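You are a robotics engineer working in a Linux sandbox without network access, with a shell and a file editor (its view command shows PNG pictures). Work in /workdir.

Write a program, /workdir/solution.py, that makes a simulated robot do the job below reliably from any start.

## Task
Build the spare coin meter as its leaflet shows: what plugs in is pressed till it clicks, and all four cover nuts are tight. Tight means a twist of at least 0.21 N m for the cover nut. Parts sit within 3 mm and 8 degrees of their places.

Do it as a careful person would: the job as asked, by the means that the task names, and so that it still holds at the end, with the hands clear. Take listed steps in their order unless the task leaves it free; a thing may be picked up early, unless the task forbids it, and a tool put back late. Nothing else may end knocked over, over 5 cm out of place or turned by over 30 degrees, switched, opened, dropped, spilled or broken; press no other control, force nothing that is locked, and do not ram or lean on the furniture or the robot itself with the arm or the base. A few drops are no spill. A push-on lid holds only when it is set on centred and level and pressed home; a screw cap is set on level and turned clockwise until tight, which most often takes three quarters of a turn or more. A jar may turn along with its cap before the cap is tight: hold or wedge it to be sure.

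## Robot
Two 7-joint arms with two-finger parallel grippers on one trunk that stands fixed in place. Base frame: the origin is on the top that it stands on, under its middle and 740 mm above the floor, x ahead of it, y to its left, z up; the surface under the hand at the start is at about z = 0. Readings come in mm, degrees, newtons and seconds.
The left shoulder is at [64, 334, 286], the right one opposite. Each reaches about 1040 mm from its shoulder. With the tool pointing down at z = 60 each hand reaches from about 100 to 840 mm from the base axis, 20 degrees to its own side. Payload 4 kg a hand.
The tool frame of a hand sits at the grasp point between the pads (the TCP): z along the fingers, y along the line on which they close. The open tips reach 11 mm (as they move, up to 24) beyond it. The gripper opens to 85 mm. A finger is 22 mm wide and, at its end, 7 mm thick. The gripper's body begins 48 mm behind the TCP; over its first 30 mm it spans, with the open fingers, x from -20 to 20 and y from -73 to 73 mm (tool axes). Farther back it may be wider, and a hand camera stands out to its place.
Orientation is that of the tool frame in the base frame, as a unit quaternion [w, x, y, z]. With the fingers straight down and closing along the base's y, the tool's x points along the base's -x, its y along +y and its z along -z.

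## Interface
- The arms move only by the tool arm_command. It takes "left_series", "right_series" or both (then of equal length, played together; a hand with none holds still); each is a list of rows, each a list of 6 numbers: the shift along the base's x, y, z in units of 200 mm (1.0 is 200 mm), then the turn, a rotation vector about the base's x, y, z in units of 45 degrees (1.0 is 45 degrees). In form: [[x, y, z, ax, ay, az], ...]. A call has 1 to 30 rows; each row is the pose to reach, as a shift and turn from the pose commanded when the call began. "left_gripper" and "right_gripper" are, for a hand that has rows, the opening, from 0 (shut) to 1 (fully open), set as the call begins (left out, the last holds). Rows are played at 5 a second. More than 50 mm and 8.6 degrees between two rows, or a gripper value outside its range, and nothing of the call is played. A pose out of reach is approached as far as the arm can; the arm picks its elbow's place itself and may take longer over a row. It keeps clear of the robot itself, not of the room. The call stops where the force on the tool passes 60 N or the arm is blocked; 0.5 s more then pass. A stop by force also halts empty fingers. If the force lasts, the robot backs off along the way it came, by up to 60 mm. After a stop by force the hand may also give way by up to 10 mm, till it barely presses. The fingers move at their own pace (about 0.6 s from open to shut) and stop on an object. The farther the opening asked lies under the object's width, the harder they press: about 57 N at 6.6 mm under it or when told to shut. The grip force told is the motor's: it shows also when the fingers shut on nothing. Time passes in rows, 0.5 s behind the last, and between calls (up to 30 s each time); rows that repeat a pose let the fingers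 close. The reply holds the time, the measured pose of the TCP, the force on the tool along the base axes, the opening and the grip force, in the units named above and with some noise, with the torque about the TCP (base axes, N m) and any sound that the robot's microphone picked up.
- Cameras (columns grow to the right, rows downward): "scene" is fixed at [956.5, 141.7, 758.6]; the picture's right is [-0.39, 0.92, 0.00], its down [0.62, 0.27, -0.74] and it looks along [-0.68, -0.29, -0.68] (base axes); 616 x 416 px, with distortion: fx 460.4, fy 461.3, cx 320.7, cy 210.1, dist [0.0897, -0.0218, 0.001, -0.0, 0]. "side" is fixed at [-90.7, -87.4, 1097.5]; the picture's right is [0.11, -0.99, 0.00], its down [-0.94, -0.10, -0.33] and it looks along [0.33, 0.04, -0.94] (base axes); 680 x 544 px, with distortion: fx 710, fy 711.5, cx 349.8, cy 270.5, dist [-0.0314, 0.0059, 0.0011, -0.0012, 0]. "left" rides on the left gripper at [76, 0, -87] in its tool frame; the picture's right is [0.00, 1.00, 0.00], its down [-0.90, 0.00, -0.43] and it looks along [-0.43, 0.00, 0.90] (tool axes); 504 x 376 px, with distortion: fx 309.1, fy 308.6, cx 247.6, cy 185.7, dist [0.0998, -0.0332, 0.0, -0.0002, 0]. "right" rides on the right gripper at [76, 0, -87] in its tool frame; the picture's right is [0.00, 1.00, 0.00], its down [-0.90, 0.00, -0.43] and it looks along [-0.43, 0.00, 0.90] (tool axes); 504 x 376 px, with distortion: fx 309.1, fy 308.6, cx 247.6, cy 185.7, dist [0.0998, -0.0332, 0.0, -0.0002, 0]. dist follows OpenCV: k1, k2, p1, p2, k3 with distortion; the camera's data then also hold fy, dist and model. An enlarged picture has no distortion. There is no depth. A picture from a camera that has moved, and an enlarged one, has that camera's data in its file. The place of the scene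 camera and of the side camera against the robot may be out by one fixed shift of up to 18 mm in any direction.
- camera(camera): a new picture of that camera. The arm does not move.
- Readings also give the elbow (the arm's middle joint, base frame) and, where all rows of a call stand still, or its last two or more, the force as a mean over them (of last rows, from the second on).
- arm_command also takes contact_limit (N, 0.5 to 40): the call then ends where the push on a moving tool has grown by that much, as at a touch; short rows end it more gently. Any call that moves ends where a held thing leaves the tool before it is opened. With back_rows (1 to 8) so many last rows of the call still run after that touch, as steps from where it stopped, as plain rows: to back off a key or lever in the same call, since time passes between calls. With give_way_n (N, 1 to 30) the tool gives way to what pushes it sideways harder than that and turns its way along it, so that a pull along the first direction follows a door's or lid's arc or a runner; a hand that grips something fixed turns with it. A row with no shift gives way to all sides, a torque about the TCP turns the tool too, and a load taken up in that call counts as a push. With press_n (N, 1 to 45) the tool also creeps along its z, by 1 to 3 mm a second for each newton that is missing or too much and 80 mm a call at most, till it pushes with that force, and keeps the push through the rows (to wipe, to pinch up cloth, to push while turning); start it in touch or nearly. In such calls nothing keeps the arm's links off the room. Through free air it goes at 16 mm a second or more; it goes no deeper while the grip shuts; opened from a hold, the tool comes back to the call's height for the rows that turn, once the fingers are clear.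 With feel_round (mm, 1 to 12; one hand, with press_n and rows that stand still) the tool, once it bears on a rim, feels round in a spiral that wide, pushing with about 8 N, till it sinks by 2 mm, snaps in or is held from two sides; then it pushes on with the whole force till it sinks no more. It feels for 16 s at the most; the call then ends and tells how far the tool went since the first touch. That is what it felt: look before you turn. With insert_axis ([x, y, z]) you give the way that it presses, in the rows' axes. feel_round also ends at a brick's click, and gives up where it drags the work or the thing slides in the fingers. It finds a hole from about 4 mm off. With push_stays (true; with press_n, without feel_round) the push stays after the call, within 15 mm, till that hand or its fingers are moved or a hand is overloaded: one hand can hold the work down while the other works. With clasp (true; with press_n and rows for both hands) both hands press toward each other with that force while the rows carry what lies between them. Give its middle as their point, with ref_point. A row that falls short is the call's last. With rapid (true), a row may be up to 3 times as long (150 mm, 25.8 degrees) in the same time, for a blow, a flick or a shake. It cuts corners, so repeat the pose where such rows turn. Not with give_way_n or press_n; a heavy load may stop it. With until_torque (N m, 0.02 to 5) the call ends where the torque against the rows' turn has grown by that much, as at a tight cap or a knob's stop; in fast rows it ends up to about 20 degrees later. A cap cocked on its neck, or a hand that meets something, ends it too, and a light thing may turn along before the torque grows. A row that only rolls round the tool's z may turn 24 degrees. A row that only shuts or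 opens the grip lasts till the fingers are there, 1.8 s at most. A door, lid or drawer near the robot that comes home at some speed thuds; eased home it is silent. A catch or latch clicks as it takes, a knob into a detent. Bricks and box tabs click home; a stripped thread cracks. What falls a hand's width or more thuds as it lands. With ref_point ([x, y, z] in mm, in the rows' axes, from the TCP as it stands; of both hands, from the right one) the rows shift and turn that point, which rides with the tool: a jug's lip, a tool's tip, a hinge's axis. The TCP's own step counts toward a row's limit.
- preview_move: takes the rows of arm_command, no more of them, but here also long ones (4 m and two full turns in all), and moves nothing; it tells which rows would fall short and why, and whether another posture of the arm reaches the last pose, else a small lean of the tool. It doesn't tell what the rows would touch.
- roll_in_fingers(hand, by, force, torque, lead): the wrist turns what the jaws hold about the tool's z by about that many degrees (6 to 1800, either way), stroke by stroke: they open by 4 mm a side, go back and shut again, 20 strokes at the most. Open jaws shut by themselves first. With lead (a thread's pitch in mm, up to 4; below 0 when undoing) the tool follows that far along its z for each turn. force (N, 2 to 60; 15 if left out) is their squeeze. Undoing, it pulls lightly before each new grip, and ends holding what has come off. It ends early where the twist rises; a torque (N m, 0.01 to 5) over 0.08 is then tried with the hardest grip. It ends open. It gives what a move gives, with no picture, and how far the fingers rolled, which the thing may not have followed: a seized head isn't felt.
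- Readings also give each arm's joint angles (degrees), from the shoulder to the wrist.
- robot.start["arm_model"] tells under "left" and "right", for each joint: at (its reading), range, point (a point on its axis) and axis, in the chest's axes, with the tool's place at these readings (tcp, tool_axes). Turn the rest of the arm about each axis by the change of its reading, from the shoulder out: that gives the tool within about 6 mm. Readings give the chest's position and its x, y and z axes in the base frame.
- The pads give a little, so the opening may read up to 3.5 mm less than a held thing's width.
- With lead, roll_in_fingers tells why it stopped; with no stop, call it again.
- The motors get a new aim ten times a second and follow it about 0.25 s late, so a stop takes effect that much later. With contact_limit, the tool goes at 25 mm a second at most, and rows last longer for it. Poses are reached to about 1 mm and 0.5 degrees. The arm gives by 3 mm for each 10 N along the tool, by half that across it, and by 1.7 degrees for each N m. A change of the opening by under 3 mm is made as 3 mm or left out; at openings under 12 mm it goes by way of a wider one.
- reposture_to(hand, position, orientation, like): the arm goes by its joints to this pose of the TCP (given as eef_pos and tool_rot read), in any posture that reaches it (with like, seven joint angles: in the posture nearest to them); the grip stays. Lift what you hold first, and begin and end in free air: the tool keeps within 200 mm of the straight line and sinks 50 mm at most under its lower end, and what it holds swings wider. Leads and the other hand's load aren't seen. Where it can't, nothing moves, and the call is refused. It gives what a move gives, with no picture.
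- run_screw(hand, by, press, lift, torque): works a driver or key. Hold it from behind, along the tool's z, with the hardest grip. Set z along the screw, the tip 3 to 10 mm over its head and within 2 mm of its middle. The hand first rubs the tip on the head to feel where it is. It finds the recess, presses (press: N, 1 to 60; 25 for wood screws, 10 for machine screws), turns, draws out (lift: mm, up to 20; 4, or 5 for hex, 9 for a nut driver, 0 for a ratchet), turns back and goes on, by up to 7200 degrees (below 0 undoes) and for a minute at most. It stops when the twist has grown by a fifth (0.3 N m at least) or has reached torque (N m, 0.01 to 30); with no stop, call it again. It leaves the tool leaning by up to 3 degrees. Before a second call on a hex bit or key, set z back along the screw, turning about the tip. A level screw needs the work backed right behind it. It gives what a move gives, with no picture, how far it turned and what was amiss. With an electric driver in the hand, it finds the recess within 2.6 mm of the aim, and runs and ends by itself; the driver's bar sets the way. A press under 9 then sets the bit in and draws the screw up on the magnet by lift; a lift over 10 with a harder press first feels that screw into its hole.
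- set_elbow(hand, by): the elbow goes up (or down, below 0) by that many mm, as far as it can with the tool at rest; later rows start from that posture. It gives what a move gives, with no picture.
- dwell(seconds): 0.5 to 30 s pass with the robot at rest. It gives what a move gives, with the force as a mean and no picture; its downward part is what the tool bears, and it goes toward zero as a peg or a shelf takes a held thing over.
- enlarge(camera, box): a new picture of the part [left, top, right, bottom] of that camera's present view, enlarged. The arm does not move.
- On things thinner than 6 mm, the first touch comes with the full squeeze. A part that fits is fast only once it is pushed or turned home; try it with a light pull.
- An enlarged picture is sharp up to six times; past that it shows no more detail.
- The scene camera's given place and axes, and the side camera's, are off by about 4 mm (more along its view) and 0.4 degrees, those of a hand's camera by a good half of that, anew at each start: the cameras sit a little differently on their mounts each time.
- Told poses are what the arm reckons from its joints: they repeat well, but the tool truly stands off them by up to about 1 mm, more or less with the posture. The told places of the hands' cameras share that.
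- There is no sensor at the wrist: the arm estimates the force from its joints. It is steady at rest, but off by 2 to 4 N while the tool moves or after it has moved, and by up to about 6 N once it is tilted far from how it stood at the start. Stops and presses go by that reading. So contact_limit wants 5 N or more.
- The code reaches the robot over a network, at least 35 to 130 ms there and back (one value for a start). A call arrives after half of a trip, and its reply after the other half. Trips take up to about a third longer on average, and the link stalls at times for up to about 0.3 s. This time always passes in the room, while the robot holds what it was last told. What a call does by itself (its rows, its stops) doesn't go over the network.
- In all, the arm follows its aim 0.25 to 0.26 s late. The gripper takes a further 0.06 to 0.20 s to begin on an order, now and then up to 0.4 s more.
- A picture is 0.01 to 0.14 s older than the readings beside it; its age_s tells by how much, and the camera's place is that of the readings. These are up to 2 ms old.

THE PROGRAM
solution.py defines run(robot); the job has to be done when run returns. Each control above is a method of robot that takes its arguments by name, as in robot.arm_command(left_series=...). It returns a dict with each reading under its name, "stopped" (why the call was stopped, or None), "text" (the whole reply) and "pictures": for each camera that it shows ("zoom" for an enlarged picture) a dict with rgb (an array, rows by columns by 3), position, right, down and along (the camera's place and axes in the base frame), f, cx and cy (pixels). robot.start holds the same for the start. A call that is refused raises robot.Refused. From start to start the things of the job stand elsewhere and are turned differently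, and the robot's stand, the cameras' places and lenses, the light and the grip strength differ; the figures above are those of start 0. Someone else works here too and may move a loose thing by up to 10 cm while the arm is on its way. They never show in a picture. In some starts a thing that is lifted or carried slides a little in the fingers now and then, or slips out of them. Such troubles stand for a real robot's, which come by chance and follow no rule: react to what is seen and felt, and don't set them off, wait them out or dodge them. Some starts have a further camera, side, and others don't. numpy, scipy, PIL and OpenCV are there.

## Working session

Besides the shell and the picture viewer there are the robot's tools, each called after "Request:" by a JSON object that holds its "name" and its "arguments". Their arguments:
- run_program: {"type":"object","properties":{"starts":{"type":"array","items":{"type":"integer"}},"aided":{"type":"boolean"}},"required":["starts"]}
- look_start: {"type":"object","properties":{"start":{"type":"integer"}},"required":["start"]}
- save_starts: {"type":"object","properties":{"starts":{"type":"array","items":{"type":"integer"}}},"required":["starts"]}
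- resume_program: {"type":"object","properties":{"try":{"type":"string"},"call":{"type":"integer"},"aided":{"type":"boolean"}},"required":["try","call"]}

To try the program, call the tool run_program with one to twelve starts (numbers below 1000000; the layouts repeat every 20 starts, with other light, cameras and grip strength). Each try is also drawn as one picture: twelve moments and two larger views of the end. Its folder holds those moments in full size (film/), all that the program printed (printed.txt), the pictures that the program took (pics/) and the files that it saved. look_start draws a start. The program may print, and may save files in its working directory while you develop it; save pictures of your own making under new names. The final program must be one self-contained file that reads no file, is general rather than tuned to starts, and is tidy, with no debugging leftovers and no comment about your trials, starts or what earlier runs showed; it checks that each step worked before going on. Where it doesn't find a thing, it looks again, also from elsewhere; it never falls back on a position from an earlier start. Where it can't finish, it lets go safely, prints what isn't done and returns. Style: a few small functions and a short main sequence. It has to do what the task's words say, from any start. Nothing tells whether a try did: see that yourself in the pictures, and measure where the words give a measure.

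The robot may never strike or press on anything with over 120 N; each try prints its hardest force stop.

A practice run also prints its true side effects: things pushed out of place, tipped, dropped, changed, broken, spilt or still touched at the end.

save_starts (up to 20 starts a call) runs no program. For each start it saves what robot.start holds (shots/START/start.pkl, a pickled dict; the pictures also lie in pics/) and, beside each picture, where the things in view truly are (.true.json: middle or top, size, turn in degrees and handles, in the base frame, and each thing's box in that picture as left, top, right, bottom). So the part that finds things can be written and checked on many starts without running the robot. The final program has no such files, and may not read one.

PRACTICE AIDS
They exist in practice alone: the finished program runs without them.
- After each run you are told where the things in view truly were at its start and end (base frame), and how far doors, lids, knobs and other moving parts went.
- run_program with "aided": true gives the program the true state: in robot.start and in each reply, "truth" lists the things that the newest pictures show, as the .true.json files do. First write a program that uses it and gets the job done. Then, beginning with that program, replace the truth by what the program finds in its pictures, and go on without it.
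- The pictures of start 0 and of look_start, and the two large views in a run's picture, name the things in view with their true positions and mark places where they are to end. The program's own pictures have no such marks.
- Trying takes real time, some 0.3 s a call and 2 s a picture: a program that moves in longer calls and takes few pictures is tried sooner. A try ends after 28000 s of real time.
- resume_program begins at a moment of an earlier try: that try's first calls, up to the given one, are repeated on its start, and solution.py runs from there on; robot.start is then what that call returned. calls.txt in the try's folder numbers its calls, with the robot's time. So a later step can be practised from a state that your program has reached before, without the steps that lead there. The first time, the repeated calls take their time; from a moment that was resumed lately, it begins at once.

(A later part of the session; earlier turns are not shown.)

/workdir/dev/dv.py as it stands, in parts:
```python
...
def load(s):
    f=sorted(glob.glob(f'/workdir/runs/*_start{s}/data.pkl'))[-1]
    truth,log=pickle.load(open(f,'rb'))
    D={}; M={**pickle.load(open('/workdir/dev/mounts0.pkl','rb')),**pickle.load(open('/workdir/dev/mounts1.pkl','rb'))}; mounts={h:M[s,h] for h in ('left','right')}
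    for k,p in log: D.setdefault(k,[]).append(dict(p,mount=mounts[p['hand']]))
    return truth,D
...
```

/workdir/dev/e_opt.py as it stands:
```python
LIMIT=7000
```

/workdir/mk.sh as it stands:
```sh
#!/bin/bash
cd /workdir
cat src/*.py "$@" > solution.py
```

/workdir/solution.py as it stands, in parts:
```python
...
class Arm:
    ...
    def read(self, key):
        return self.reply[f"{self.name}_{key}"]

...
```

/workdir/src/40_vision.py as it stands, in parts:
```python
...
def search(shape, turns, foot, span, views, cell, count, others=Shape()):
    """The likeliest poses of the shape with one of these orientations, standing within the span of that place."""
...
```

View /workdir/dev/m.png

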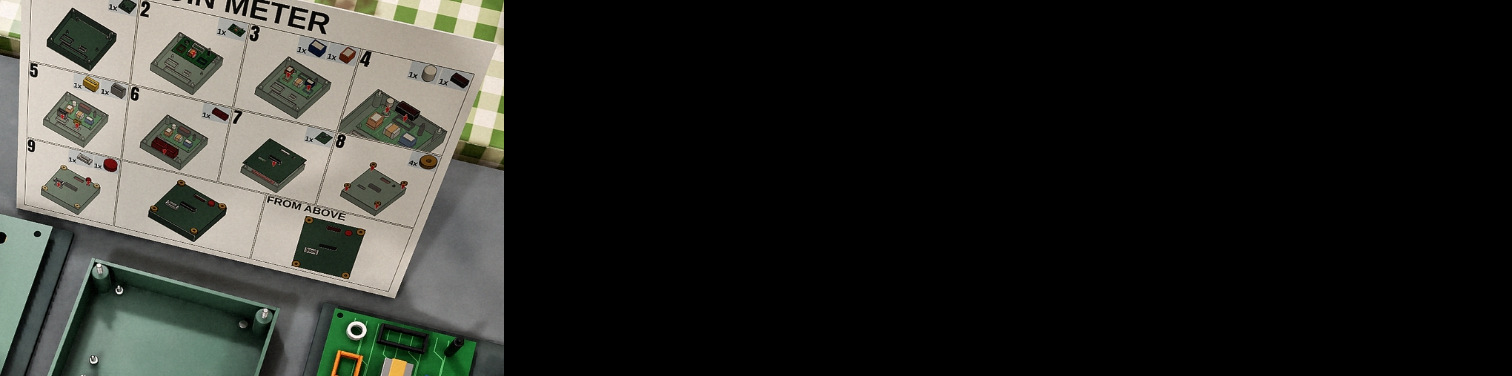

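```bash
cd /workdir; ./mk.sh; python3 -m pyflakes solution.py 2>&1 | head; python3 -c "import ast;ast.parse(open('solution.py').read())"; grep -n -i "open(\|pickle\|truth\|debug\|trial\|start [0-9]" solution.py; rm -rf dev/src_v4; cp -r src dev/src_v4; md5sum solution.py
```

```text
python3.13: No module named pyflakes
090b8b0b6b60561e2f9775658d09814c  solution.py
```

Request:
{"name": "run_program", "arguments": {"starts": [114,115,116,117]}}

```text
start 114: the program ran to its end; ended at 2577 s after 1408 calls; force stops 0; side effects: none; picture: runs/035_start114/film.png
truly, at the start (base frame, mm): spare meter case middle [327.0, 62.0, 34.0], turned -94.0 degrees; circuit board middle [461.0, -178.0, 43.0], turned -90.0 degrees; coin chute middle [491.0, -290.0, 28.0], turned 164.0 degrees; token box middle [362.0, -158.0, 29.0], turned -90.0 degrees; meter cover middle [403.0, 310.0, 32.0], turned -90.0 degrees; relay middle [267.0, -82.0, 19.0], turned 90.0 degrees; timer module middle [501.0, -70.0, 11.0], turned 132.0 degrees; display module middle [294.0, -261.0, 20.0], turned 98.0 degrees; meter fuse middle [397.0, -302.0, 18.0], turned 127.0 degrees; coin sensor middle [362.0, -264.0, 23.0], turned -90.0 degrees; cover nut middle [171.0, 443.0, 7.0], turned -159.0 degrees; cover nut middle [283.0, 453.0, 7.0], turned 94.0 degrees; cover nut middle [215.0, 288.0, 16.0], turned 44.0 degrees; cover nut middle [495.0, 157.0, 7.0], turned 78.0 degrees; start button cap middle [155.0, -161.0, 8.0], turned -23.0 degrees; coin mouthpiece middle [312.0, -348.0, 18.0], turned -92.0 degrees
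truly, at the end (base frame, mm): spare meter case middle [327.0, 65.0, 34.0], turned -94.0 degrees; circuit board middle [378.0, 62.0, 40.0], turned -94.0 degrees; coin chute middle [302.0, 116.0, 25.0], turned -94.0 degrees; token box middle [248.0, 70.0, 26.0], turned -94.0 degrees; meter cover middle [327.0, 64.0, 61.0], turned -94.0 degrees; relay middle [365.0, 111.0, 33.0], turned 85.0 degrees; timer module middle [358.0, 15.0, 34.0], turned -93.0 degrees; display module middle [410.0, 60.0, 33.0], turned 86.0 degrees; meter fuse middle [409.0, 107.0, 32.0], turned 177.0 degrees; coin sensor middle [297.0, 45.0, 21.0], turned -94.0 degrees; cover nut middle [417.0, -29.0, 61.0], turned 119.0 degrees; cover nut middle [223.0, -15.0, 61.0], turned -69.0 degrees; cover nut middle [430.0, 145.0, 61.0], turned 12.0 degrees; cover nut middle [236.0, 159.0, 61.0], turned -35.0 degrees; start button cap middle [404.0, 10.0, 64.0], turned -14.0 degrees; coin mouthpiece middle [303.0, 116.0, 58.0], turned 86.0 degrees
chute: the chute slipped out of the fingers
token box: the token box slipped out of the fingers
mouthpiece: the mouthpiece slipped out of the fingers
mouthpiece: the mouthpiece did not go home

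start 115: the program ran to its end; ended at 2960 s after 1601 calls; force stops 0; side effects: none; picture: runs/035_start115/film.png
truly, at the start (base frame, mm): spare meter case middle [317.0, -54.0, 34.0], turned -95.0 degrees; circuit board middle [461.0, -278.0, 43.0], turned -90.0 degrees; coin chute middle [487.0, -406.0, 28.0], turned 109.0 degrees; token box middle [320.0, -301.0, 29.0], turned -174.0 degrees; meter cover middle [403.0, 210.0, 32.0], turned -90.0 degrees; relay middle [322.0, -232.0, 21.0], turned 119.0 degrees; timer module middle [420.0, -410.0, 20.0], turned -43.0 degrees; display module middle [242.0, -407.0, 20.0], turned -11.0 degrees; meter fuse middle [365.0, -420.0, 23.0], turned -90.0 degrees; coin sensor middle [373.0, -241.0, 17.0], turned 89.0 degrees; cover nut middle [76.0, 186.0, 7.0], turned 18.0 degrees; cover nut middle [213.0, 251.0, 16.0], turned -180.0 degrees; cover nut middle [223.0, 168.0, 16.0], turned -40.0 degrees; cover nut middle [243.0, 120.0, 16.0], turned -90.0 degrees; start button cap middle [151.0, -232.0, 8.0], turned 65.0 degrees; coin mouthpiece middle [212.0, -336.0, 18.0], turned 77.0 degrees
truly, at the end (base frame, mm): spare meter case middle [317.0, -54.0, 34.0], turned -95.0 degrees; circuit board middle [369.0, -58.0, 40.0], turned -95.0 degrees; coin chute middle [293.0, -2.0, 25.0], turned -94.0 degrees; token box middle [240.0, -48.0, 26.0], turned 86.0 degrees; meter cover middle [318.0, -55.0, 61.0], turned -95.0 degrees; relay middle [357.0, -9.0, 33.0], turned -94.0 degrees; timer module middle [349.0, -105.0, 33.0], turned -95.0 degrees; display module middle [400.0, -61.0, 33.0], turned 86.0 degrees; meter fuse middle [400.0, -12.0, 32.0], turned -26.0 degrees; coin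 sensor middle [288.0, -74.0, 21.0], turned -94.0 degrees; cover nut middle [407.0, -149.0, 61.0], turned 72.0 degrees; cover nut middle [213.0, -133.0, 61.0], turned 143.0 degrees; cover nut middle [421.0, 24.0, 61.0], turned -74.0 degrees; cover nut middle [228.0, 40.0, 61.0], turned -120.0 degrees; start button cap middle [394.0, -110.0, 64.0], turned -12.0 degrees; coin mouthpiece middle [294.0, -3.0, 58.0], turned 85.0 degrees
relay: the relay does not lie as it should
relay: the relay is not where it was
nut: the seat of the nut is not where it was
nut: the seat of the nut is not where it was
nut: the seat of the nut is not where it was
nut: the seat of the nut is not where it was
nut: the seat of the nut is not where it was
nut: the seat of the nut is not where it was
nut: the seat of the nut is not where it was
nut: the seat of the nut is not where it was

start 116: the program ran to its end; ended at 2380 s after 1238 calls; force stops 0; side effects: none; picture: runs/035_start116/film.png
truly, at the start (base frame, mm): spare meter case middle [324.0, -44.0, 34.0], turned -94.0 degrees; circuit board middle [461.0, -278.0, 43.0], turned -90.0 degrees; coin chute middle [493.0, -159.0, 19.0], turned -59.0 degrees; token box middle [362.0, -258.0, 29.0], turned -90.0 degrees; meter cover middle [403.0, 210.0, 32.0], turned -90.0 degrees; relay middle [405.0, -412.0, 21.0], turned -74.0 degrees; timer module middle [338.0, -393.0, 20.0], turned 148.0 degrees; display module middle [241.0, -433.0, 20.0], turned 159.0 degrees; meter fuse middle [280.0, -210.0, 18.0], turned 87.0 degrees; coin sensor middle [477.0, -394.0, 17.0], turned -94.0 degrees; cover nut middle [221.0, 343.0, 9.0], turned -158.0 degrees; cover nut middle [72.0, 216.0, 7.0], turned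 96.0 degrees; cover nut middle [243.0, 180.0, 16.0], turned -90.0 degrees; cover nut middle [233.0, 102.0, 16.0], turned 90.0 degrees; start button cap middle [166.0, -264.0, 8.0], turned 27.0 degrees; coin mouthpiece middle [203.0, -363.0, 15.0], turned 2.0 degrees
truly, at the end (base frame, mm): spare meter case middle [324.0, -44.0, 34.0], turned -94.0 degrees; circuit board middle [375.0, -47.0, 40.0], turned -94.0 degrees; coin chute middle [298.0, 7.0, 25.0], turned 87.0 degrees; token box middle [245.0, -39.0, 26.0], turned -93.0 degrees; meter cover middle [324.0, -44.0, 61.0], turned -94.0 degrees; relay middle [362.0, 2.0, 33.0], turned -94.0 degrees; timer module middle [356.0, -93.0, 33.0], turned 86.0 degrees; display module middle [407.0, -49.0, 33.0], turned 86.0 degrees; meter fuse middle [406.0, -1.0, 32.0], turned -35.0 degrees; coin sensor middle [294.0, -64.0, 21.0], turned 86.0 degrees; cover nut middle [415.0, -137.0, 61.0], turned 159.0 degrees; cover nut middle [221.0, -125.0, 61.0], turned 76.0 degrees; cover nut middle [426.0, 37.0, 61.0], turned -147.0 degrees; cover nut middle [232.0, 49.0, 61.0], turned 59.0 degrees; start button cap middle [402.0, -98.0, 64.0], turned -49.0 degrees; coin mouthpiece middle [299.0, 8.0, 58.0], turned -94.0 degrees
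sensor: the sensor slipped out of the fingers
cap: the left arm cannot get there
cap: the left arm cannot get there

start 117: the program ran to its end; ended at 1487 s after 1080 calls; force stops 0; side effects: none; picture: runs/035_start117/film.png
truly, at the start (base frame, mm): spare meter case middle [302.0, -54.0, 34.0], turned -99.0 degrees; circuit board middle [461.0, -278.0, 43.0], turned -90.0 degrees; coin chute middle [514.0, -390.0, 28.0], turned 54.0 degrees; token box middle [362.0, -258.0, 29.0], turned -90.0 degrees; meter cover middle [403.0, 210.0, 32.0], turned -90.0 degrees; relay middle [243.0, -204.0, 21.0], turned 72.0 degrees; timer module middle [435.0, -398.0, 20.0], turned 131.0 degrees; display module middle [229.0, -436.0, 20.0], turned 100.0 degrees; meter fuse middle [365.0, -420.0, 23.0], turned -90.0 degrees; coin sensor middle [480.0, -154.0, 8.0], turned -60.0 degrees; cover nut middle [68.0, 251.0, 7.0], turned 174.0 degrees; cover nut middle [125.0, 179.0, 7.0], turned -22.0 degrees; cover nut middle [221.0, 170.0, 16.0], turned 90.0 degrees; cover nut middle [265.0, 178.0, 16.0], turned 80.0 degrees; start button cap middle [170.0, -272.0, 8.0], turned -98.0 degrees; coin mouthpiece middle [291.0, -446.0, 18.0], turned 88.0 degrees
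truly, at the end (base frame, mm): spare meter case middle [295.0, -53.0, 34.0], turned -100.0 degrees; circuit board middle [345.0, -59.0, 50.0], turned -100.0 degrees; coin chute middle [514.0, -390.0, 28.0], turned 54.0 degrees; token box middle [362.0, -258.0, 29.0], turned -90.0 degrees; meter cover middle [403.0, 210.0, 32.0], turned -90.0 degrees; relay middle [243.0, -204.0, 21.0], turned 74.0 degrees; timer module middle [435.0, -398.0, 20.0], turned 131.0 degrees; display module middle [229.0, -436.0, 20.0], turned 100.0 degrees; meter fuse middle [365.0, -420.0, 23.0], turned -90.0 degrees; coin sensor middle [480.0, -154.0, 8.0], turned -60.0 degrees; cover nut middle [68.0, 251.0, 7.0], turned 174.0 degrees; cover nut middle [125.0, 179.0, 7.0], turned -22.0 degrees; cover nut middle [221.0, 170.0, 16.0], turned 90.0 degrees; cover nut middle [265.0, 178.0, 16.0], turned 80.0 degrees; start button cap middle [170.0, -272.0, 8.0], turned -98.0 degrees; coin mouthpiece middle [291.0, -446.0, 18.0], turned 88.0 degrees
board: the board did not go home
board: the board does not lie as it should
board: the board is not where it was
Not done: board, timer, relay, display, fuse, sensor, chute, token box, cover, nut, nut, nut, nut, mouthpiece, cap
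```

```bash
cd /workdir; ls runs/035_start117; head -c 600 runs/035_start117/calls.txt; echo; grep -n "press_n\|heard\|stopped" runs/035_start117/calls.txt | cut -c1-260 | head -40; wc -l runs/035_start117/calls.txt
```

```text
calls.txt
film
film.png
pics
printed.txt
solution.py
1 0.2 s preview_move
2 6.8 s arm_command
3 8.2 s arm_command
4 9.0 s arm_command
5 9.1 s preview_move
6 14.7 s arm_command
7 15.5 s arm_command
8 15.5 s enlarge
9 15.7 s enlarge
10 17.2 s preview_move
11 19.6 s arm_command
12 20.4 s arm_command
13 20.5 s enlarge
14 20.6 s preview_move
15 22.6 s arm_command
16 23.4 s arm_command
17 23.5 s enlarge
18 23.6 s preview_move
19 25.3 s arm_command
20 26.1 s arm_command
21 26.2 s enlarge
22 26.3 s preview_move
23 28.1 s arm_command
24 28.9 s arm_command
25 29.0 s enlarge
26 29.1 s preview_move
27 30.9 s arm_command
28 31.6 s arm_command
29 31.7 s enlar
1080 runs/035_start117/calls.txt
```

View /workdir/runs/035_start117/film.png

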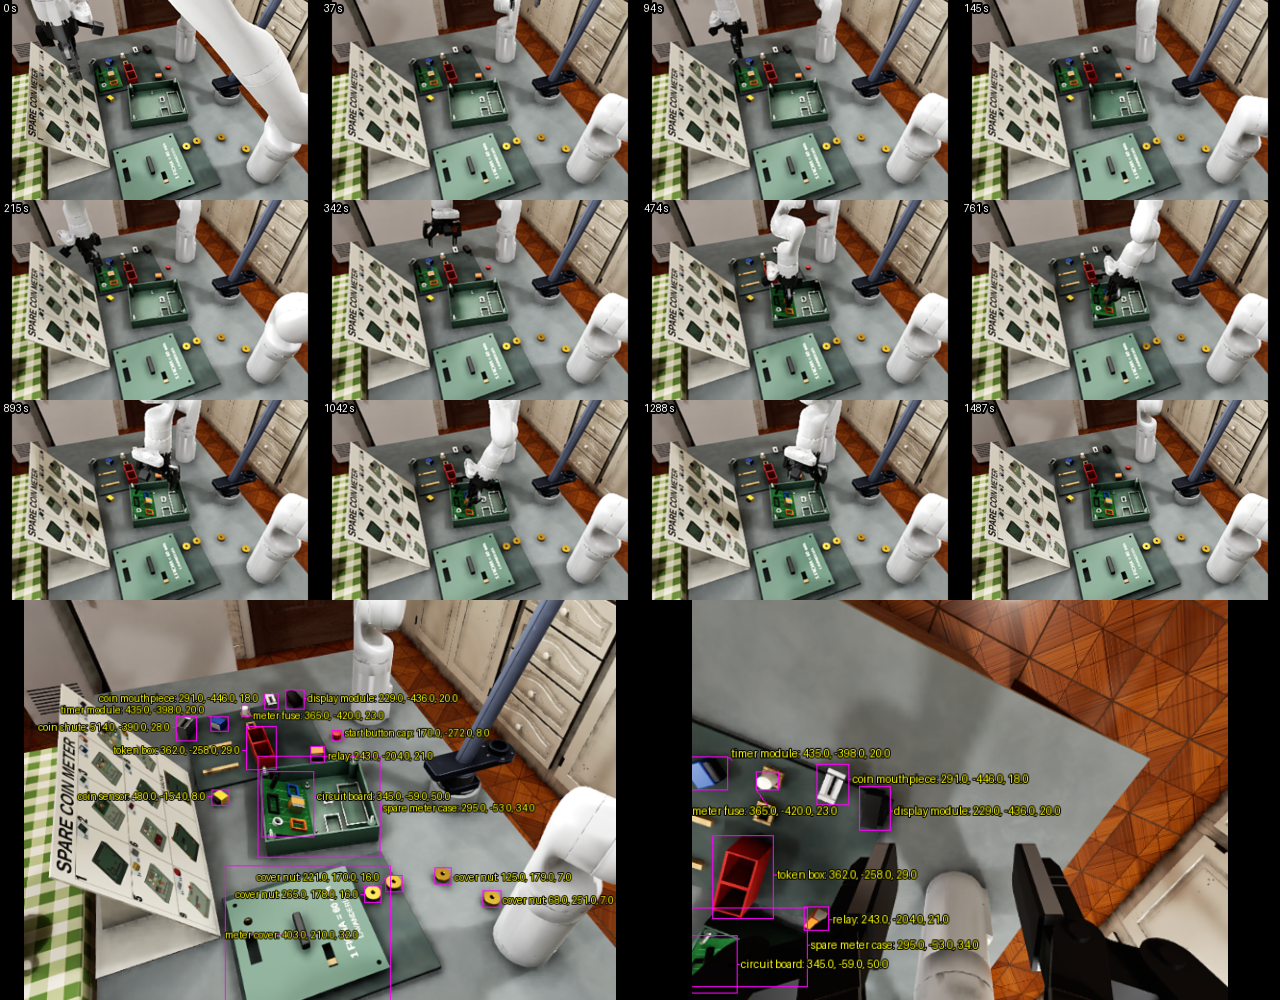

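```bash
cd /workdir; sed -n 255,345p runs/035_start117/calls.txt | awk '{printf "%s:%s:%s ", $1,$2,substr($4,1,3)}'; echo; ls runs/035_start117/pics | grep zoom.png | sort -n | tr '\n' ' ' | cut -c1-2500; python3 - <<'E'
import json,glob,numpy as np
for f in sorted(glob.glob('/workdir/runs/035_start117/pics/*_zoom.json'),key=lambda f:int(f.split('/')[-1].split('_')[0]))[60:110]:
    p=json.load(open(f)); print(f.split('/')[-1],np.round(p['position']),round(p['f']),np.round(p['along'],2))
E
```

```text
255:348.5:enl 256:348.6:pre 257:351.6:arm 258:352.4:arm 259:352.5:enl 260:352.6:pre 261:357.8:arm 262:358.5:arm 263:358.6:enl 264:360.4:pre 265:364.8:arm 266:366.2:arm 267:367.0:arm 268:367.0:enl 269:369.7:arm 270:370.9:arm 271:372.2:arm 272:372.3:pre 273:374.7:arm 274:375.5:arm 275:375.6:enl 276:375.8:pre 277:377.4:arm 278:380.4:arm 279:381.2:arm 280:381.3:enl 281:381.6:enl 282:382.6:arm 283:383.4:arm 284:384.2:arm 285:385.0:arm 286:388.0:arm 287:389.6:arm 288:389.7:enl 289:390.7:arm 290:390.8:enl 291:392.0:arm 292:392.8:arm 293:393.6:arm 294:394.4:arm 295:404.9:arm 296:405.0:enl 297:405.9:arm 298:406.1:pre 299:408.4:arm 300:411.6:arm 301:412.4:arm 302:414.2:arm 303:416.0:arm 304:417.8:arm 305:418.0:pre 306:419.8:arm 307:420.6:arm 308:420.6:enl 309:420.7:pre 310:422.7:arm 311:423.7:arm 312:423.8:enl 313:423.9:pre 314:427.3:arm 315:428.1:arm 316:428.2:enl 317:429.9:pre 318:433.0:arm 319:434.4:arm 320:435.1:arm 321:435.2:enl 322:438.1:arm 323:439.3:arm 324:440.7:arm 325:440.8:pre 326:443.4:arm 327:444.2:arm 328:444.3:enl 329:444.5:pre 330:446.0:arm 331:449.1:arm 332:449.9:arm 333:449.9:enl 334:450.2:enl 335:451.2:arm 336:452.0:arm 337:452.8:arm 338:453.6:arm 339:456.6:arm 340:458.2:arm 341:458.3:enl 342:459.2:arm 343:459.3:enl 344:460.3:arm 345:461.1:arm 
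010_zoom.png 011_zoom.png 016_zoom.png 020_zoom.png 025_zoom.png 029_zoom.png 034_zoom.png 038_zoom.png 043_zoom.png 051_zoom.png 052_zoom.png 057_zoom.png 062_zoom.png 066_zoom.png 071_zoom.png 075_zoom.png 080_zoom.png 084_zoom.png 093_zoom.png 098_zoom.png 102_zoom.png 107_zoom.png 112_zoom.png 117_zoom.png 127_zoom.png 131_zoom.png 137_zoom.png 144_zoom.png 148_zoom.png 153_zoom.png 161_zoom.png 165_zoom.png 170_zoom.png 175_zoom.png 179_zoom.png 183_zoom.png 191_zoom.png 199_zoom.png 203_zoom.png 208_zoom.png 212_zoom.png 216_zoom.png 224_zoom.png 229_zoom.png 233_zoom.png 238_zoom.png 242_zoom.png 246_zoom.png 251_zoom.png 255_zoom.png 259_zoom.png 264_zoom.png 268_zoom.png 272_zoom.png 276_zoom.png 280_zoom.png 285_zoom.png 289_zoom.png 293_zoom.png 297_zoom.png 303_zoom.png 310_zoom.png 316_zoom.png 317_zoom.png 324_zoom.png 326_zoom.png 333_zoom.png 345_zoom.png 349_zoom.png 354_zoom.png 359_zoom.png 366_zoom.png 372_zoom.png 373_zoom.png 380_zoom.png 382_zoom.png 388_zoom.png 392_zoom.png 396_zoom.png 400_zoom.png 404_zoom.png 408_zoom.png 412_zoom.png 417_zoom.png 421_zoom.png 425_zoom.png 429_zoom.png 433_zoom.png 440_zoom.png 444_zoom.png 449_zoom.png 453_zoom.png 457_zoom.png 461_zoom.png 465_zoom.png 473_zoom.png 477_zoom.png 481_zoom.png 486_zoom.png 502_zoom.png 506_zoom.png 510_zoom.png 516_zoom.png 526_zoom.png 530_zoom.png 534_zoom.png 538_zoom.png 542_zoom.png 546_zoom.png 551_zoom.png 558_zoom.png 562_zoom.png 566_zoom.png 570_zoom.png 574_zoom.png 578_zoom.png 582_zoom.png 590_zoom.png 594_zoom.png 598_zoom.png 603_zoom.png 619_zoom.png 623_zoom.png 627_zoom.png 632_zoom.png 648_zoom.png 652_zoom.png 656_zoom.png 661_zoom.png 679_zoom.png 683_zoom.png 687_zoom.png 692_zoom.png 707_zoom.png 712_zoom.png 716_zoom.png 721_zoom.png 738_zoom.png 742_zoom.png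 747_zoom.png 752_zoom.png 767_zoom.png 771_zoom.png 775_zoom.png 781_zoom.png 796_zoom.png 800_zoom.png 804_zoom.png 809_zoom.png 826_zoom.png 830_zoom.png 834_zoom.png 839_zoom.png 854_zoom.png 858_zoom.png 863_zoom.png 868_zoom.png 883_zoom.png 887_zoom.png 891_zoom.png 896_zoom.png 912_zoom.png 916_zoom.png 920_zoom.png 925_zoom.png 940_zoom.png 944_zoom.png 948_zoom.png 954_zoom.png 968_zoom.png 972_zoom.png 976_zoom.png 981_zoom.png 997_zoom.png 1002_zoom.png 1006_zoom.png 1011_zoom.png 1027_zoom.png 1031_zoom.png 1035_zoom.png 1040_zoom.png 1056_zoom.png 1060_zoom.png 1064_zoom.png 1069_zoom.png 1084_zoom.png 1088_zoom.png 1092_zoom.png 1097_zoom.png 1113_zoom.png 1117_zoom.png 
303_zoom.json [ 523. -279.  180.] 318 [-0.43 -0.   -0.9 ]
310_zoom.json [355. -65. 222.] 318 [-0.42  0.08 -0.91]
316_zoom.json [422. -74. 152.] 318 [-0.43  0.07 -0.9 ]
317_zoom.json [422. -74. 152.] 318 [-0.43  0.07 -0.9 ]
324_zoom.json [415. -74. 141.] 318 [-0.45  0.06 -0.89]
326_zoom.json [416. -74. 149.] 318 [-0.47  0.05 -0.88]
333_zoom.json [407. -70. 141.] 318 [-0.37  0.06 -0.93]
345_zoom.json [ 582. -349.  294.] 518 [-0.45  0.01 -0.89]
349_zoom.json [ 465. -139.  293.] 515 [-0.23 -0.31 -0.92]
354_zoom.json [ 341. -345.  293.] 515 [ 0.18  0.35 -0.92]
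359_zoom.json [ 529. -279.  179.] 318 [-0.44  0.   -0.9 ]
366_zoom.json [354. -63. 221.] 318 [-0.42  0.06 -0.91]
372_zoom.json [414. -73. 153.] 318 [-0.42  0.07 -0.91]
373_zoom.json [414. -73. 153.] 318 [-0.42  0.07 -0.9 ]
380_zoom.json [410. -71. 146.] 318 [-0.41  0.04 -0.91]
382_zoom.json [409. -72. 154.] 318 [-0.41  0.02 -0.91]
388_zoom.json [405. -77. 141.] 318 [-0.36  0.08 -0.93]
392_zoom.json [402. -77. 182.] 318 [-0.36  0.08 -0.93]
396_zoom.json [ 403. -195.  282.] 518 [-0.37  0.3  -0.88]
400_zoom.json [375.  71. 280.] 519 [-0.28 -0.36 -0.89]
404_zoom.json [214. -46. 281.] 517 [ 0.35 -0.29 -0.89]
408_zoom.json [ 165. -558.  430.] 318 [-0.2   0.43 -0.88]
412_zoom.json [ 314. -449.  430.] 318 [-0.35  0.16 -0.93]
417_zoom.json [ 477. -367.  430.] 318 [-0.06  0.   -1.  ]
421_zoom.json [ 450. -151.  430.] 318 [-0.06 -0.02 -1.  ]
425_zoom.json [316. -24. 430.] 318 [-0.11 -0.14 -0.98]
429_zoom.json [ 266. -188.  430.] 318 [-0.39 -0.27 -0.88]
433_zoom.json [ 83. -82. 431.] 318 [-0.04 -0.47 -0.88]
440_zoom.json [166. 556. 430.] 318 [-0.2  -0.43 -0.88]
444_zoom.json [313. 449. 430.] 318 [-0.35 -0.17 -0.92]
449_zoom.json [478. 366. 431.] 318 [-0.06 -0.01 -1.  ]
453_zoom.json [450. 148. 431.] 318 [-0.05  0.03 -1.  ]
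457_zoom.json [318.  25. 431.] 318 [-0.12  0.14 -0.98]
461_zoom.json [264. 187. 431.] 318 [-0.39  0.27 -0.88]
465_zoom.json [ 82.  80. 430.] 318 [-0.05  0.47 -0.88]
473_zoom.json [ 388. -198.  293.] 521 [-0.34  0.32 -0.88]
477_zoom.json [374.  72. 292.] 519 [-0.31 -0.36 -0.88]
481_zoom.json [209. -37. 293.] 519 [ 0.33 -0.29 -0.9 ]
486_zoom.json [342. -66. 201.] 318 [-0.01  0.01 -1.  ]
502_zoom.json [ 383. -198.  292.] 521 [-0.33  0.33 -0.89]
506_zoom.json [378.  70. 292.] 519 [-0.32 -0.35 -0.88]
510_zoom.json [209. -31. 292.] 521 [ 0.33 -0.31 -0.89]
516_zoom.json [343. -64. 200.] 318 [-0.01  0.   -1.  ]
526_zoom.json [ 165. -557.  430.] 318 [-0.2   0.43 -0.88]
530_zoom.json [ 313. -449.  431.] 318 [-0.34  0.16 -0.93]
534_zoom.json [ 477. -368.  430.] 318 [-0.06  0.01 -1.  ]
538_zoom.json [ 450. -149.  430.] 318 [-0.06 -0.03 -1.  ]
542_zoom.json [317. -25. 431.] 318 [-0.12 -0.14 -0.98]
546_zoom.json [ 265. -188.  430.] 318 [-0.39 -0.27 -0.88]
551_zoom.json [ 82. -82. 431.] 318 [-0.04 -0.47 -0.88]
```

```bash
cd /workdir; cat > dev/grid.py <<'E'
import cv2,sys,numpy as np
run=sys.argv[1]; ims=[]
for k in sys.argv[2:]:
    im=cv2.imread(f'/workdir/runs/{run}/pics/{int(k):03d}_zoom.png'); cv2.putText(im,k,(5,20),0,0.7,(0,255,255),2); ims.append(im)
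while len(ims)%3: ims.append(ims[0]*0)
cv2.imwrite('/workdir/dev/m.png',np.vstack([np.hstack(ims[i:i+3]) for i in range(0,len(ims),3)]))
E
python3 dev/grid.py 035_start117 303 310 316 324 326 333 366 372 380 382 388 392; cat dev/st.py dev/sf.py dev/mkstate.py
```

```text
# load a frozen state offline: w=state(run,call)
exec(open('/workdir/dev/dv.py').read())
class NoRobot: start={'pictures':{'left':None,'right':None}}
def states(run):
    S=[]
    with open(f'/workdir/runs/{run}/states.pkl','rb') as f:
        try:
            while 1: S.append(pickle.load(f))
        except EOFError: pass
    return S
def state(run,call):
    s=[s for s in states(run) if s['calls']==call][0]; w=World(NoRobot())
    def th(kind, pose, found, by, shape):
        t = Thing(kind, pose); t.found, t.seen_by = found, {a.name: a for a in w.arms}.get(by)
        if shape: t.shape = Shape(**{k:np.asarray(v,float) for k,v in shape.items()})
        return t
    w.meter, w.bench, w.parts = th(*s['meter']), [th(*x) for x in s['bench']], [th(*x) for x in s['parts']]
    for a, x in zip(w.arms, s['arms']):
        a.mount, a.offsets, a.out_of_reach = x; a.room = Relief(ROBOT + w.bench[-1].body, 15, CEILING)
    return w
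# sf.py RUN k k k ... : overlays (magenta = result, green = before)
exec(open('/workdir/dev/dv.py').read())
ks=[int(k) for k in sys.argv[2:]]; ims=[]
for r in fits(sys.argv[1],lambda r:r['k'] in ks):
    for v in r['views'][-3:]:
        im=draw(v,r['shape'],r['pose'],r['others'])
        if 'before' in r: draw(v,r['shape'],r['before'],r['others'],col=(0,255,0),im=im)
        ims.append(label(cv2.resize(im,(504,376)),f"{r['k']} {r['tag']} {r['share']:.2f}"))
cv2.imwrite('/workdir/dev/m.png',grid(ims,min(3,len(ims))))
# usage: mkstate.py RUN index_or_call  -> writes dev/e_opt.py with STATE; prints call
import sys,pickle,base64
run=sys.argv[1]; S=[]
with open(f'/workdir/runs/{run}/states.pkl','rb') as f:
    try:
        while 1: S.append(pickle.load(f))
    except EOFError: pass
if len(sys.argv)<3: print([(s['calls'],15-s['steps']) for s in S]); sys.exit()
s=[s for s in S if s['calls']==int(sys.argv[2])][0]
import zlib
open('/workdir/dev/e_opt.py','w').write(f"import base64,zlib\nSTATE=pickle.loads(zlib.decompress(base64.b64decode({base64.b64encode(zlib.compress(pickle.dumps(s)))!r})))\n"+'\n'.join(sys.argv[3:])+'\n')
```

View /workdir/dev/m.png

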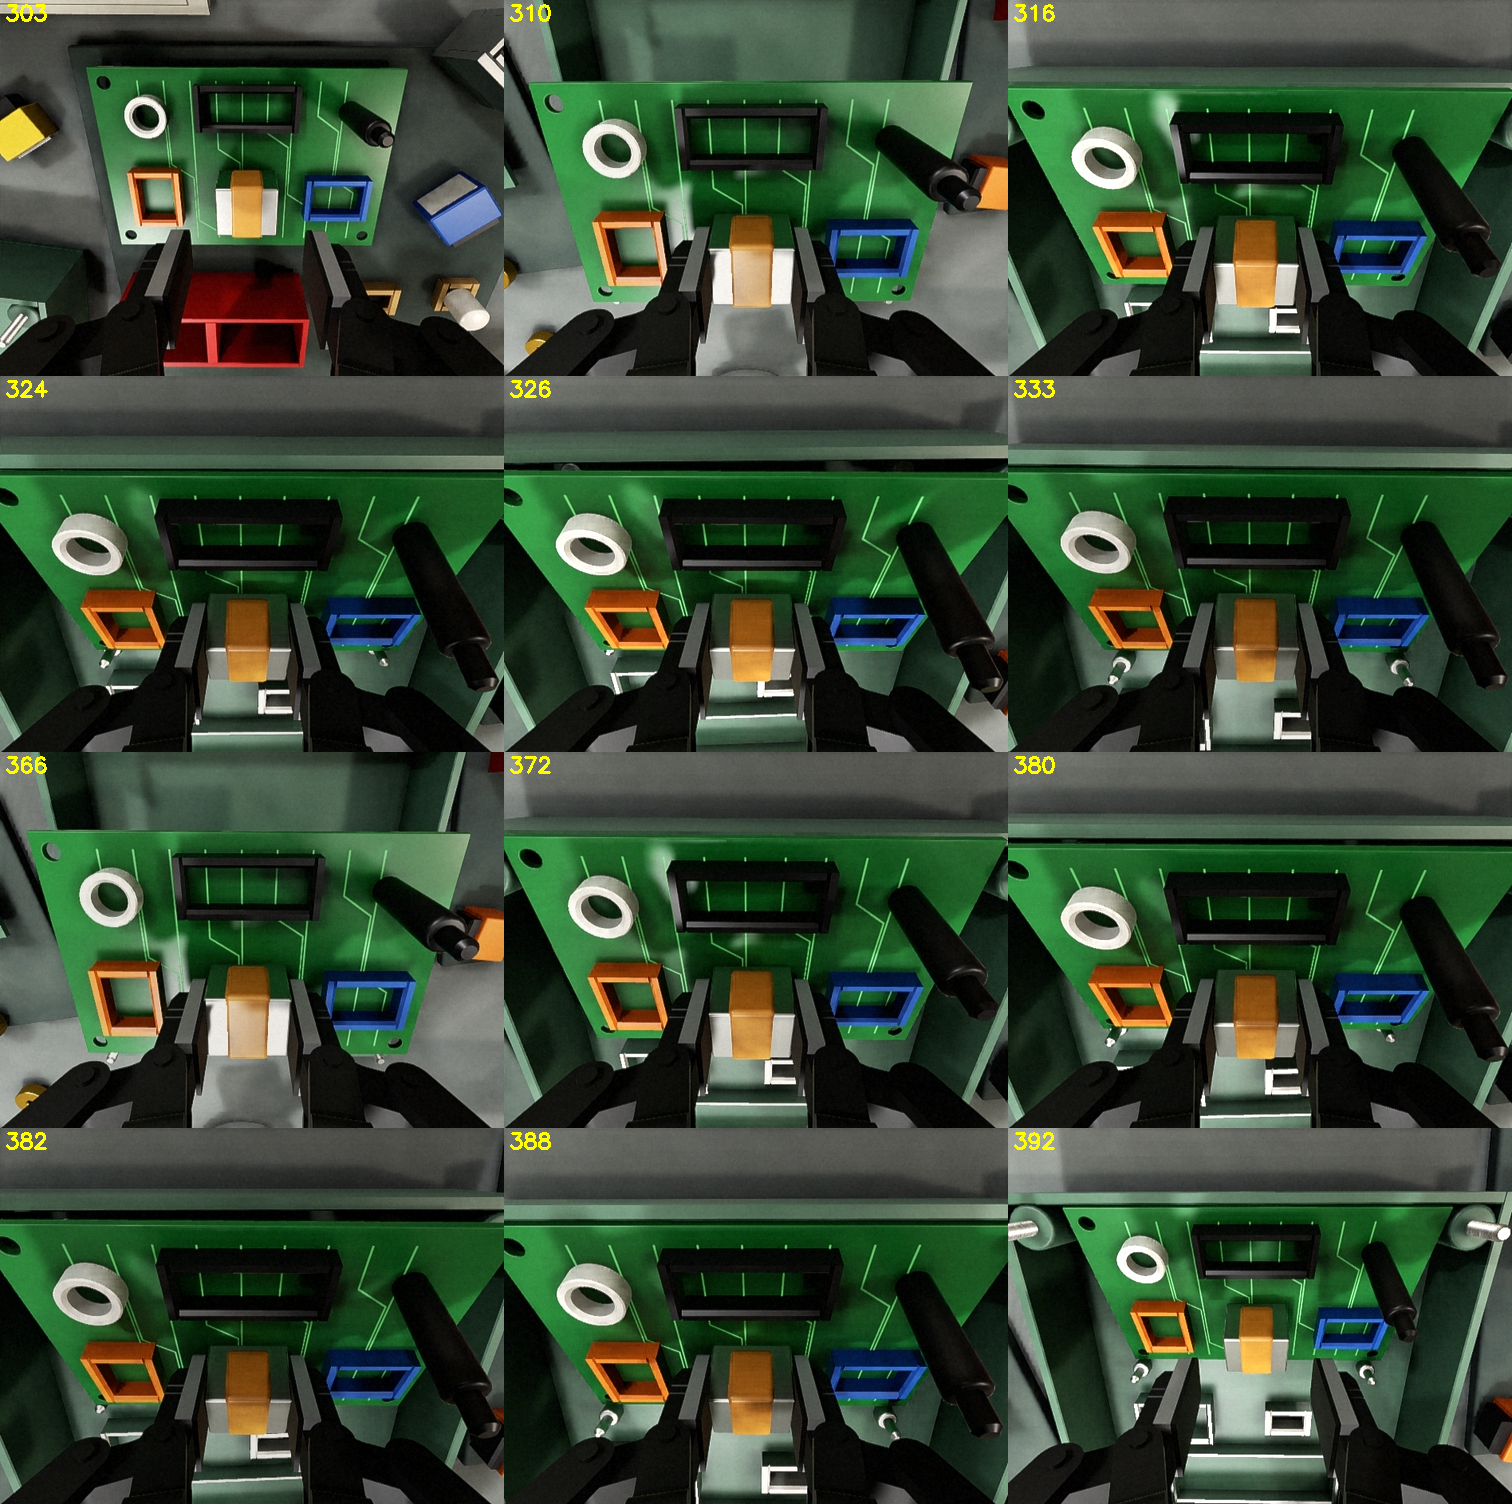

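```bash
cd /workdir; for r in runs/03[0-4]_*; do echo -n "$r: "; grep -a -A9 "PICK board" $r/printed.txt | grep -a "sight" | sed 's/.*\] sight//; s/  */ /g' | tr '\n' '|'; echo; done; echo; cat runs/03[0-4]_*/printed.txt | grep -a " sight " | python3 -c "
import sys,re,numpy as np
for l in sys.stdin:
    m=re.search(r'sight \[(.*?)\].*share ([\d.]+) n (\d+) v(\d)',l)
    if not m: continue
    d=np.array(m[1].split(),float)
    if np.hypot(*d[:2])>1.8 or float(m[2])<0.36: print(l.strip()[:140])
"; python3 - <<'E'
import json,glob,numpy as np
for f in sorted(glob.glob('/workdir/runs/035_start115/pics/*_zoom.json'),key=lambda f:int(f.split('/')[-1].split('_')[0]))[-135:]:
    p=json.load(open(f)); 
    if p['position'][2]<290: print(f.split('/')[-1][:-10],np.round(p['position']).astype(int),round(p['f']),end=' | ')
E
```

```text
runs/030_start102:  [0. 0. 0.] [0. 0. 0.] #22 share 0.67 n 35 v1| [ 0.3 -0.1 0.2] [-0. 0. -0.] #23 share 0.61 n 323 v2|
runs/030_start113:  [-1.1 0.1 1.4] [-0. -0. -0.] #23 share 0.54 n 272 v1| [ 0.7 -0.1 0.3] [-0. -0. 0.] #24 share 0.53 n 650 v2|
runs/031_start113: 
runs/032_start100:  [0. 0. 0.] [0. 0. 0.] #23 share 0.64 n 39 v1| [ 0.1 -0. 0.1] [0. 0. 0.] #24 share 0.68 n 341 v2|
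runs/032_start103:  [ 3. -1.6 0. ] [ 0. -0. -0.] #23 share 0.31 n 47 v1| [-3.9 1.1 1. ] [-0. -0. 0.] #24 share 0.61 n 352 v2|
runs/033_start105:  [ 1.1 -2.5 -0.2] [ 0. -0. -0.] #24 share 0.43 n 41 v1| [-0.6 0.7 1. ] [ 0. -0. 0.] #25 share 0.62 n 358 v2|
runs/033_start106:  [0. 0. 0.] [-0. 0. 0.] #22 share 0.34 n 37 v1| [-0.2 -1. 0.3] [-0. 0. 0.] #23 share 0.56 n 351 v2|
runs/033_start108:  [0. 0. 0.] [-0. 0. -0.] #22 share 0.61 n 34 v1| [ 0.7 -0.2 -0.3] [-0. 0. 0.] #23 share 0.65 n 328 v2|
runs/033_start109:  [0. 0. 0.] [-0. 0. 0.] #26 share 0.63 n 40 v1| [-0.4 -1.1 1.2] [-0. -0. 0.] #27 share 0.66 n 332 v2|
runs/034_start110:  [ 1. -1. 0.2] [ 0. -0. 0.] #22 share 0.38 n 41 v1| [-0.6 0.5 0.9] [-0. 0. 0.] #23 share 0.68 n 338 v2|
runs/034_start111:  [ 1. -0.1 -0.1] [ 0. 0. -0.] #22 share 0.57 n 42 v1| [-1. -0.2 0. ] [-0. 0. 0.] #23 share 0.66 n 363 v2|

[  1772 c977 r2926] sight [ 1.1 -1.6  0. ] [-0.  0. -0.] #105 share 0.56 n 53 v1
[  2436 c1195 r4075] sight [-0.4  2.1  0. ] [-0. -0. -0.] #130 share 0.49 n 269 v1
[   371 c277 r525] sight [ 3.  -1.6  0. ] [ 0. -0. -0.] #23 share 0.31 n 47 v1
[   377 c282 r536] sight [-3.9  1.1  1. ] [-0. -0.  0.] #24 share 0.61 n 352 v2
[   923 c637 r1395] sight [0.6 0.3 0.6] [-0.  0. -0.] #68 share 0.30 n 600 v1
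[   425 c289 r524] sight [ 1.1 -2.5 -0.2] [ 0. -0. -0.] #24 share 0.43 n 41 v1
[   346 c265 r435] sight [0. 0. 0.] [-0.  0.  0.] #22 share 0.34 n 37 v1
939 [267 232 165] 784 | 946 [435  35 256] 710 | 951 [479  73 192] 587 | 952 [479  73 192] 790 | 956 [479  75 172] 790 | 967 [306 177 218] 852 | 971 [232 368 218] 885 | 975 [105 210 218] 824 | 980 [232 326 166] 778 | 987 [ 225 -120  257] 710 | 992 [257 -71 192] 587 | 993 [257 -71 192] 790 | 999 [256 -69 172] 790 | 1026 [170  79 106] 805 | 1041 [249   4 218] 853 | 1045 [357 130 218] 832 | 1049 [198 180 238] 819 | 1054 [311 149 165] 789 | 1061 [ 419 -162  255] 714 | 1066 [ 458 -209  189] 587 | 1080 [430 272 218] 827 | 1084 [336  93 218] 821 | 1088 [267 243 237] 825 | 1105 [400 178 167] 789 | 1112 [ 419 -163  255] 714 | 1117 [ 458 -210  190] 590 | 1130 [373 120 219] 830 | 1134 [256   2 219] 841 | 1138 [193 156 238] 825 | 1156 [305  61 166] 789 | 1163 [ 418 -162  255] 710 | 1168 [ 457 -208  191] 587 | 1181 [430 273 218] 827 | 1185 [335  92 219] 827 | 1189 [266 242 239] 825 | 1206 [403 189 167] 789 | 1213 [ 419 -162  256] 714 | 1218 [ 457 -208  191] 592 | 1230 [224   5 219] 829 | 1234 [370 146 219] 830 | 1238 [205 172 239] 825 | 1255 [327  87 168] 800 | 1262 [ 418 -162  259] 723 | 1267 [ 457 -208  194] 596 | 1345 [ 239 -153  220] 813 | 1349 [ 280 -373  228] 1060 | 1353 [119 -79 191] 846 | 1360 [332 327 221] 858 | 1364 [390 108 220] 846 | 1368 [229 152 220] 830 | 1375 [ 312 -413  220] 823 | 1379 [ 288 -217  191] 879 | 1383 [ 209 -510  191] 884 | 1404 [399 177 168] 794 | 1411 [ 419 -162  258] 723 | 1416 [ 457 -208  194] 601 | 1428 [373 119 217] 830 | 1432 [257   2 217] 835 | 1436 [193 156 238] 830 | 1453 [302  58 165] 789 | 1460 [ 418 -162  256] 717 | 1465 [ 456 -209  191] 590 | 1477 [227   6 218] 829 | 1481 [371 150 218] 825 | 1486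 [206 171 238] 825 | 1503 [282  47 165] 789 | 1510 [ 419 -163  256] 717 | 1515 [ 457 -209  190] 587 | 1527 [372 134 219] 832 | 1531 [209  11 217] 822 | 1535 [212 178 238] 825 | 1552 [334 129 164] 789 | 1559 [ 418 -163  256] 714 | 1564 [ 457 -208  190] 587 | 1565 [ 457 -208  190] 794 | 1571 [ 457 -208  179] 791 | 1573 [ 457 -208  187] 791 | 1576 [ 456 -206  171] 791 | 1586 [ 330 -352  220] 824 | 1590 [ 169 -228  221] 819 | 1595 [ 309 -212  191] 824 | 1601 [ 196 -410  169] 676 | 1608 [294 -19 254] 637 | 1613 [287 -79 182] 506 | 1614 [287 -79 182] 658 | 1621 [288 -79 165] 651 | 1634 [ 264 -270  211] 826 | 1639 [ 130 -116  210] 819 | 1643 [ 167 -304  230] 819 | 1649 [ 222 -200  156] 834 | 1656 [ 404 -123  256] 740 | 1661 [ 444 -171  189] 608 | 1662 [ 444 -171  190] 850 | 
```

```bash
cd /workdir; python3 dev/grid.py 035_start115 946 951 987 992 1061 1066 1112 1117 1559 1564 1571 1576
```

```text
(no output)
```

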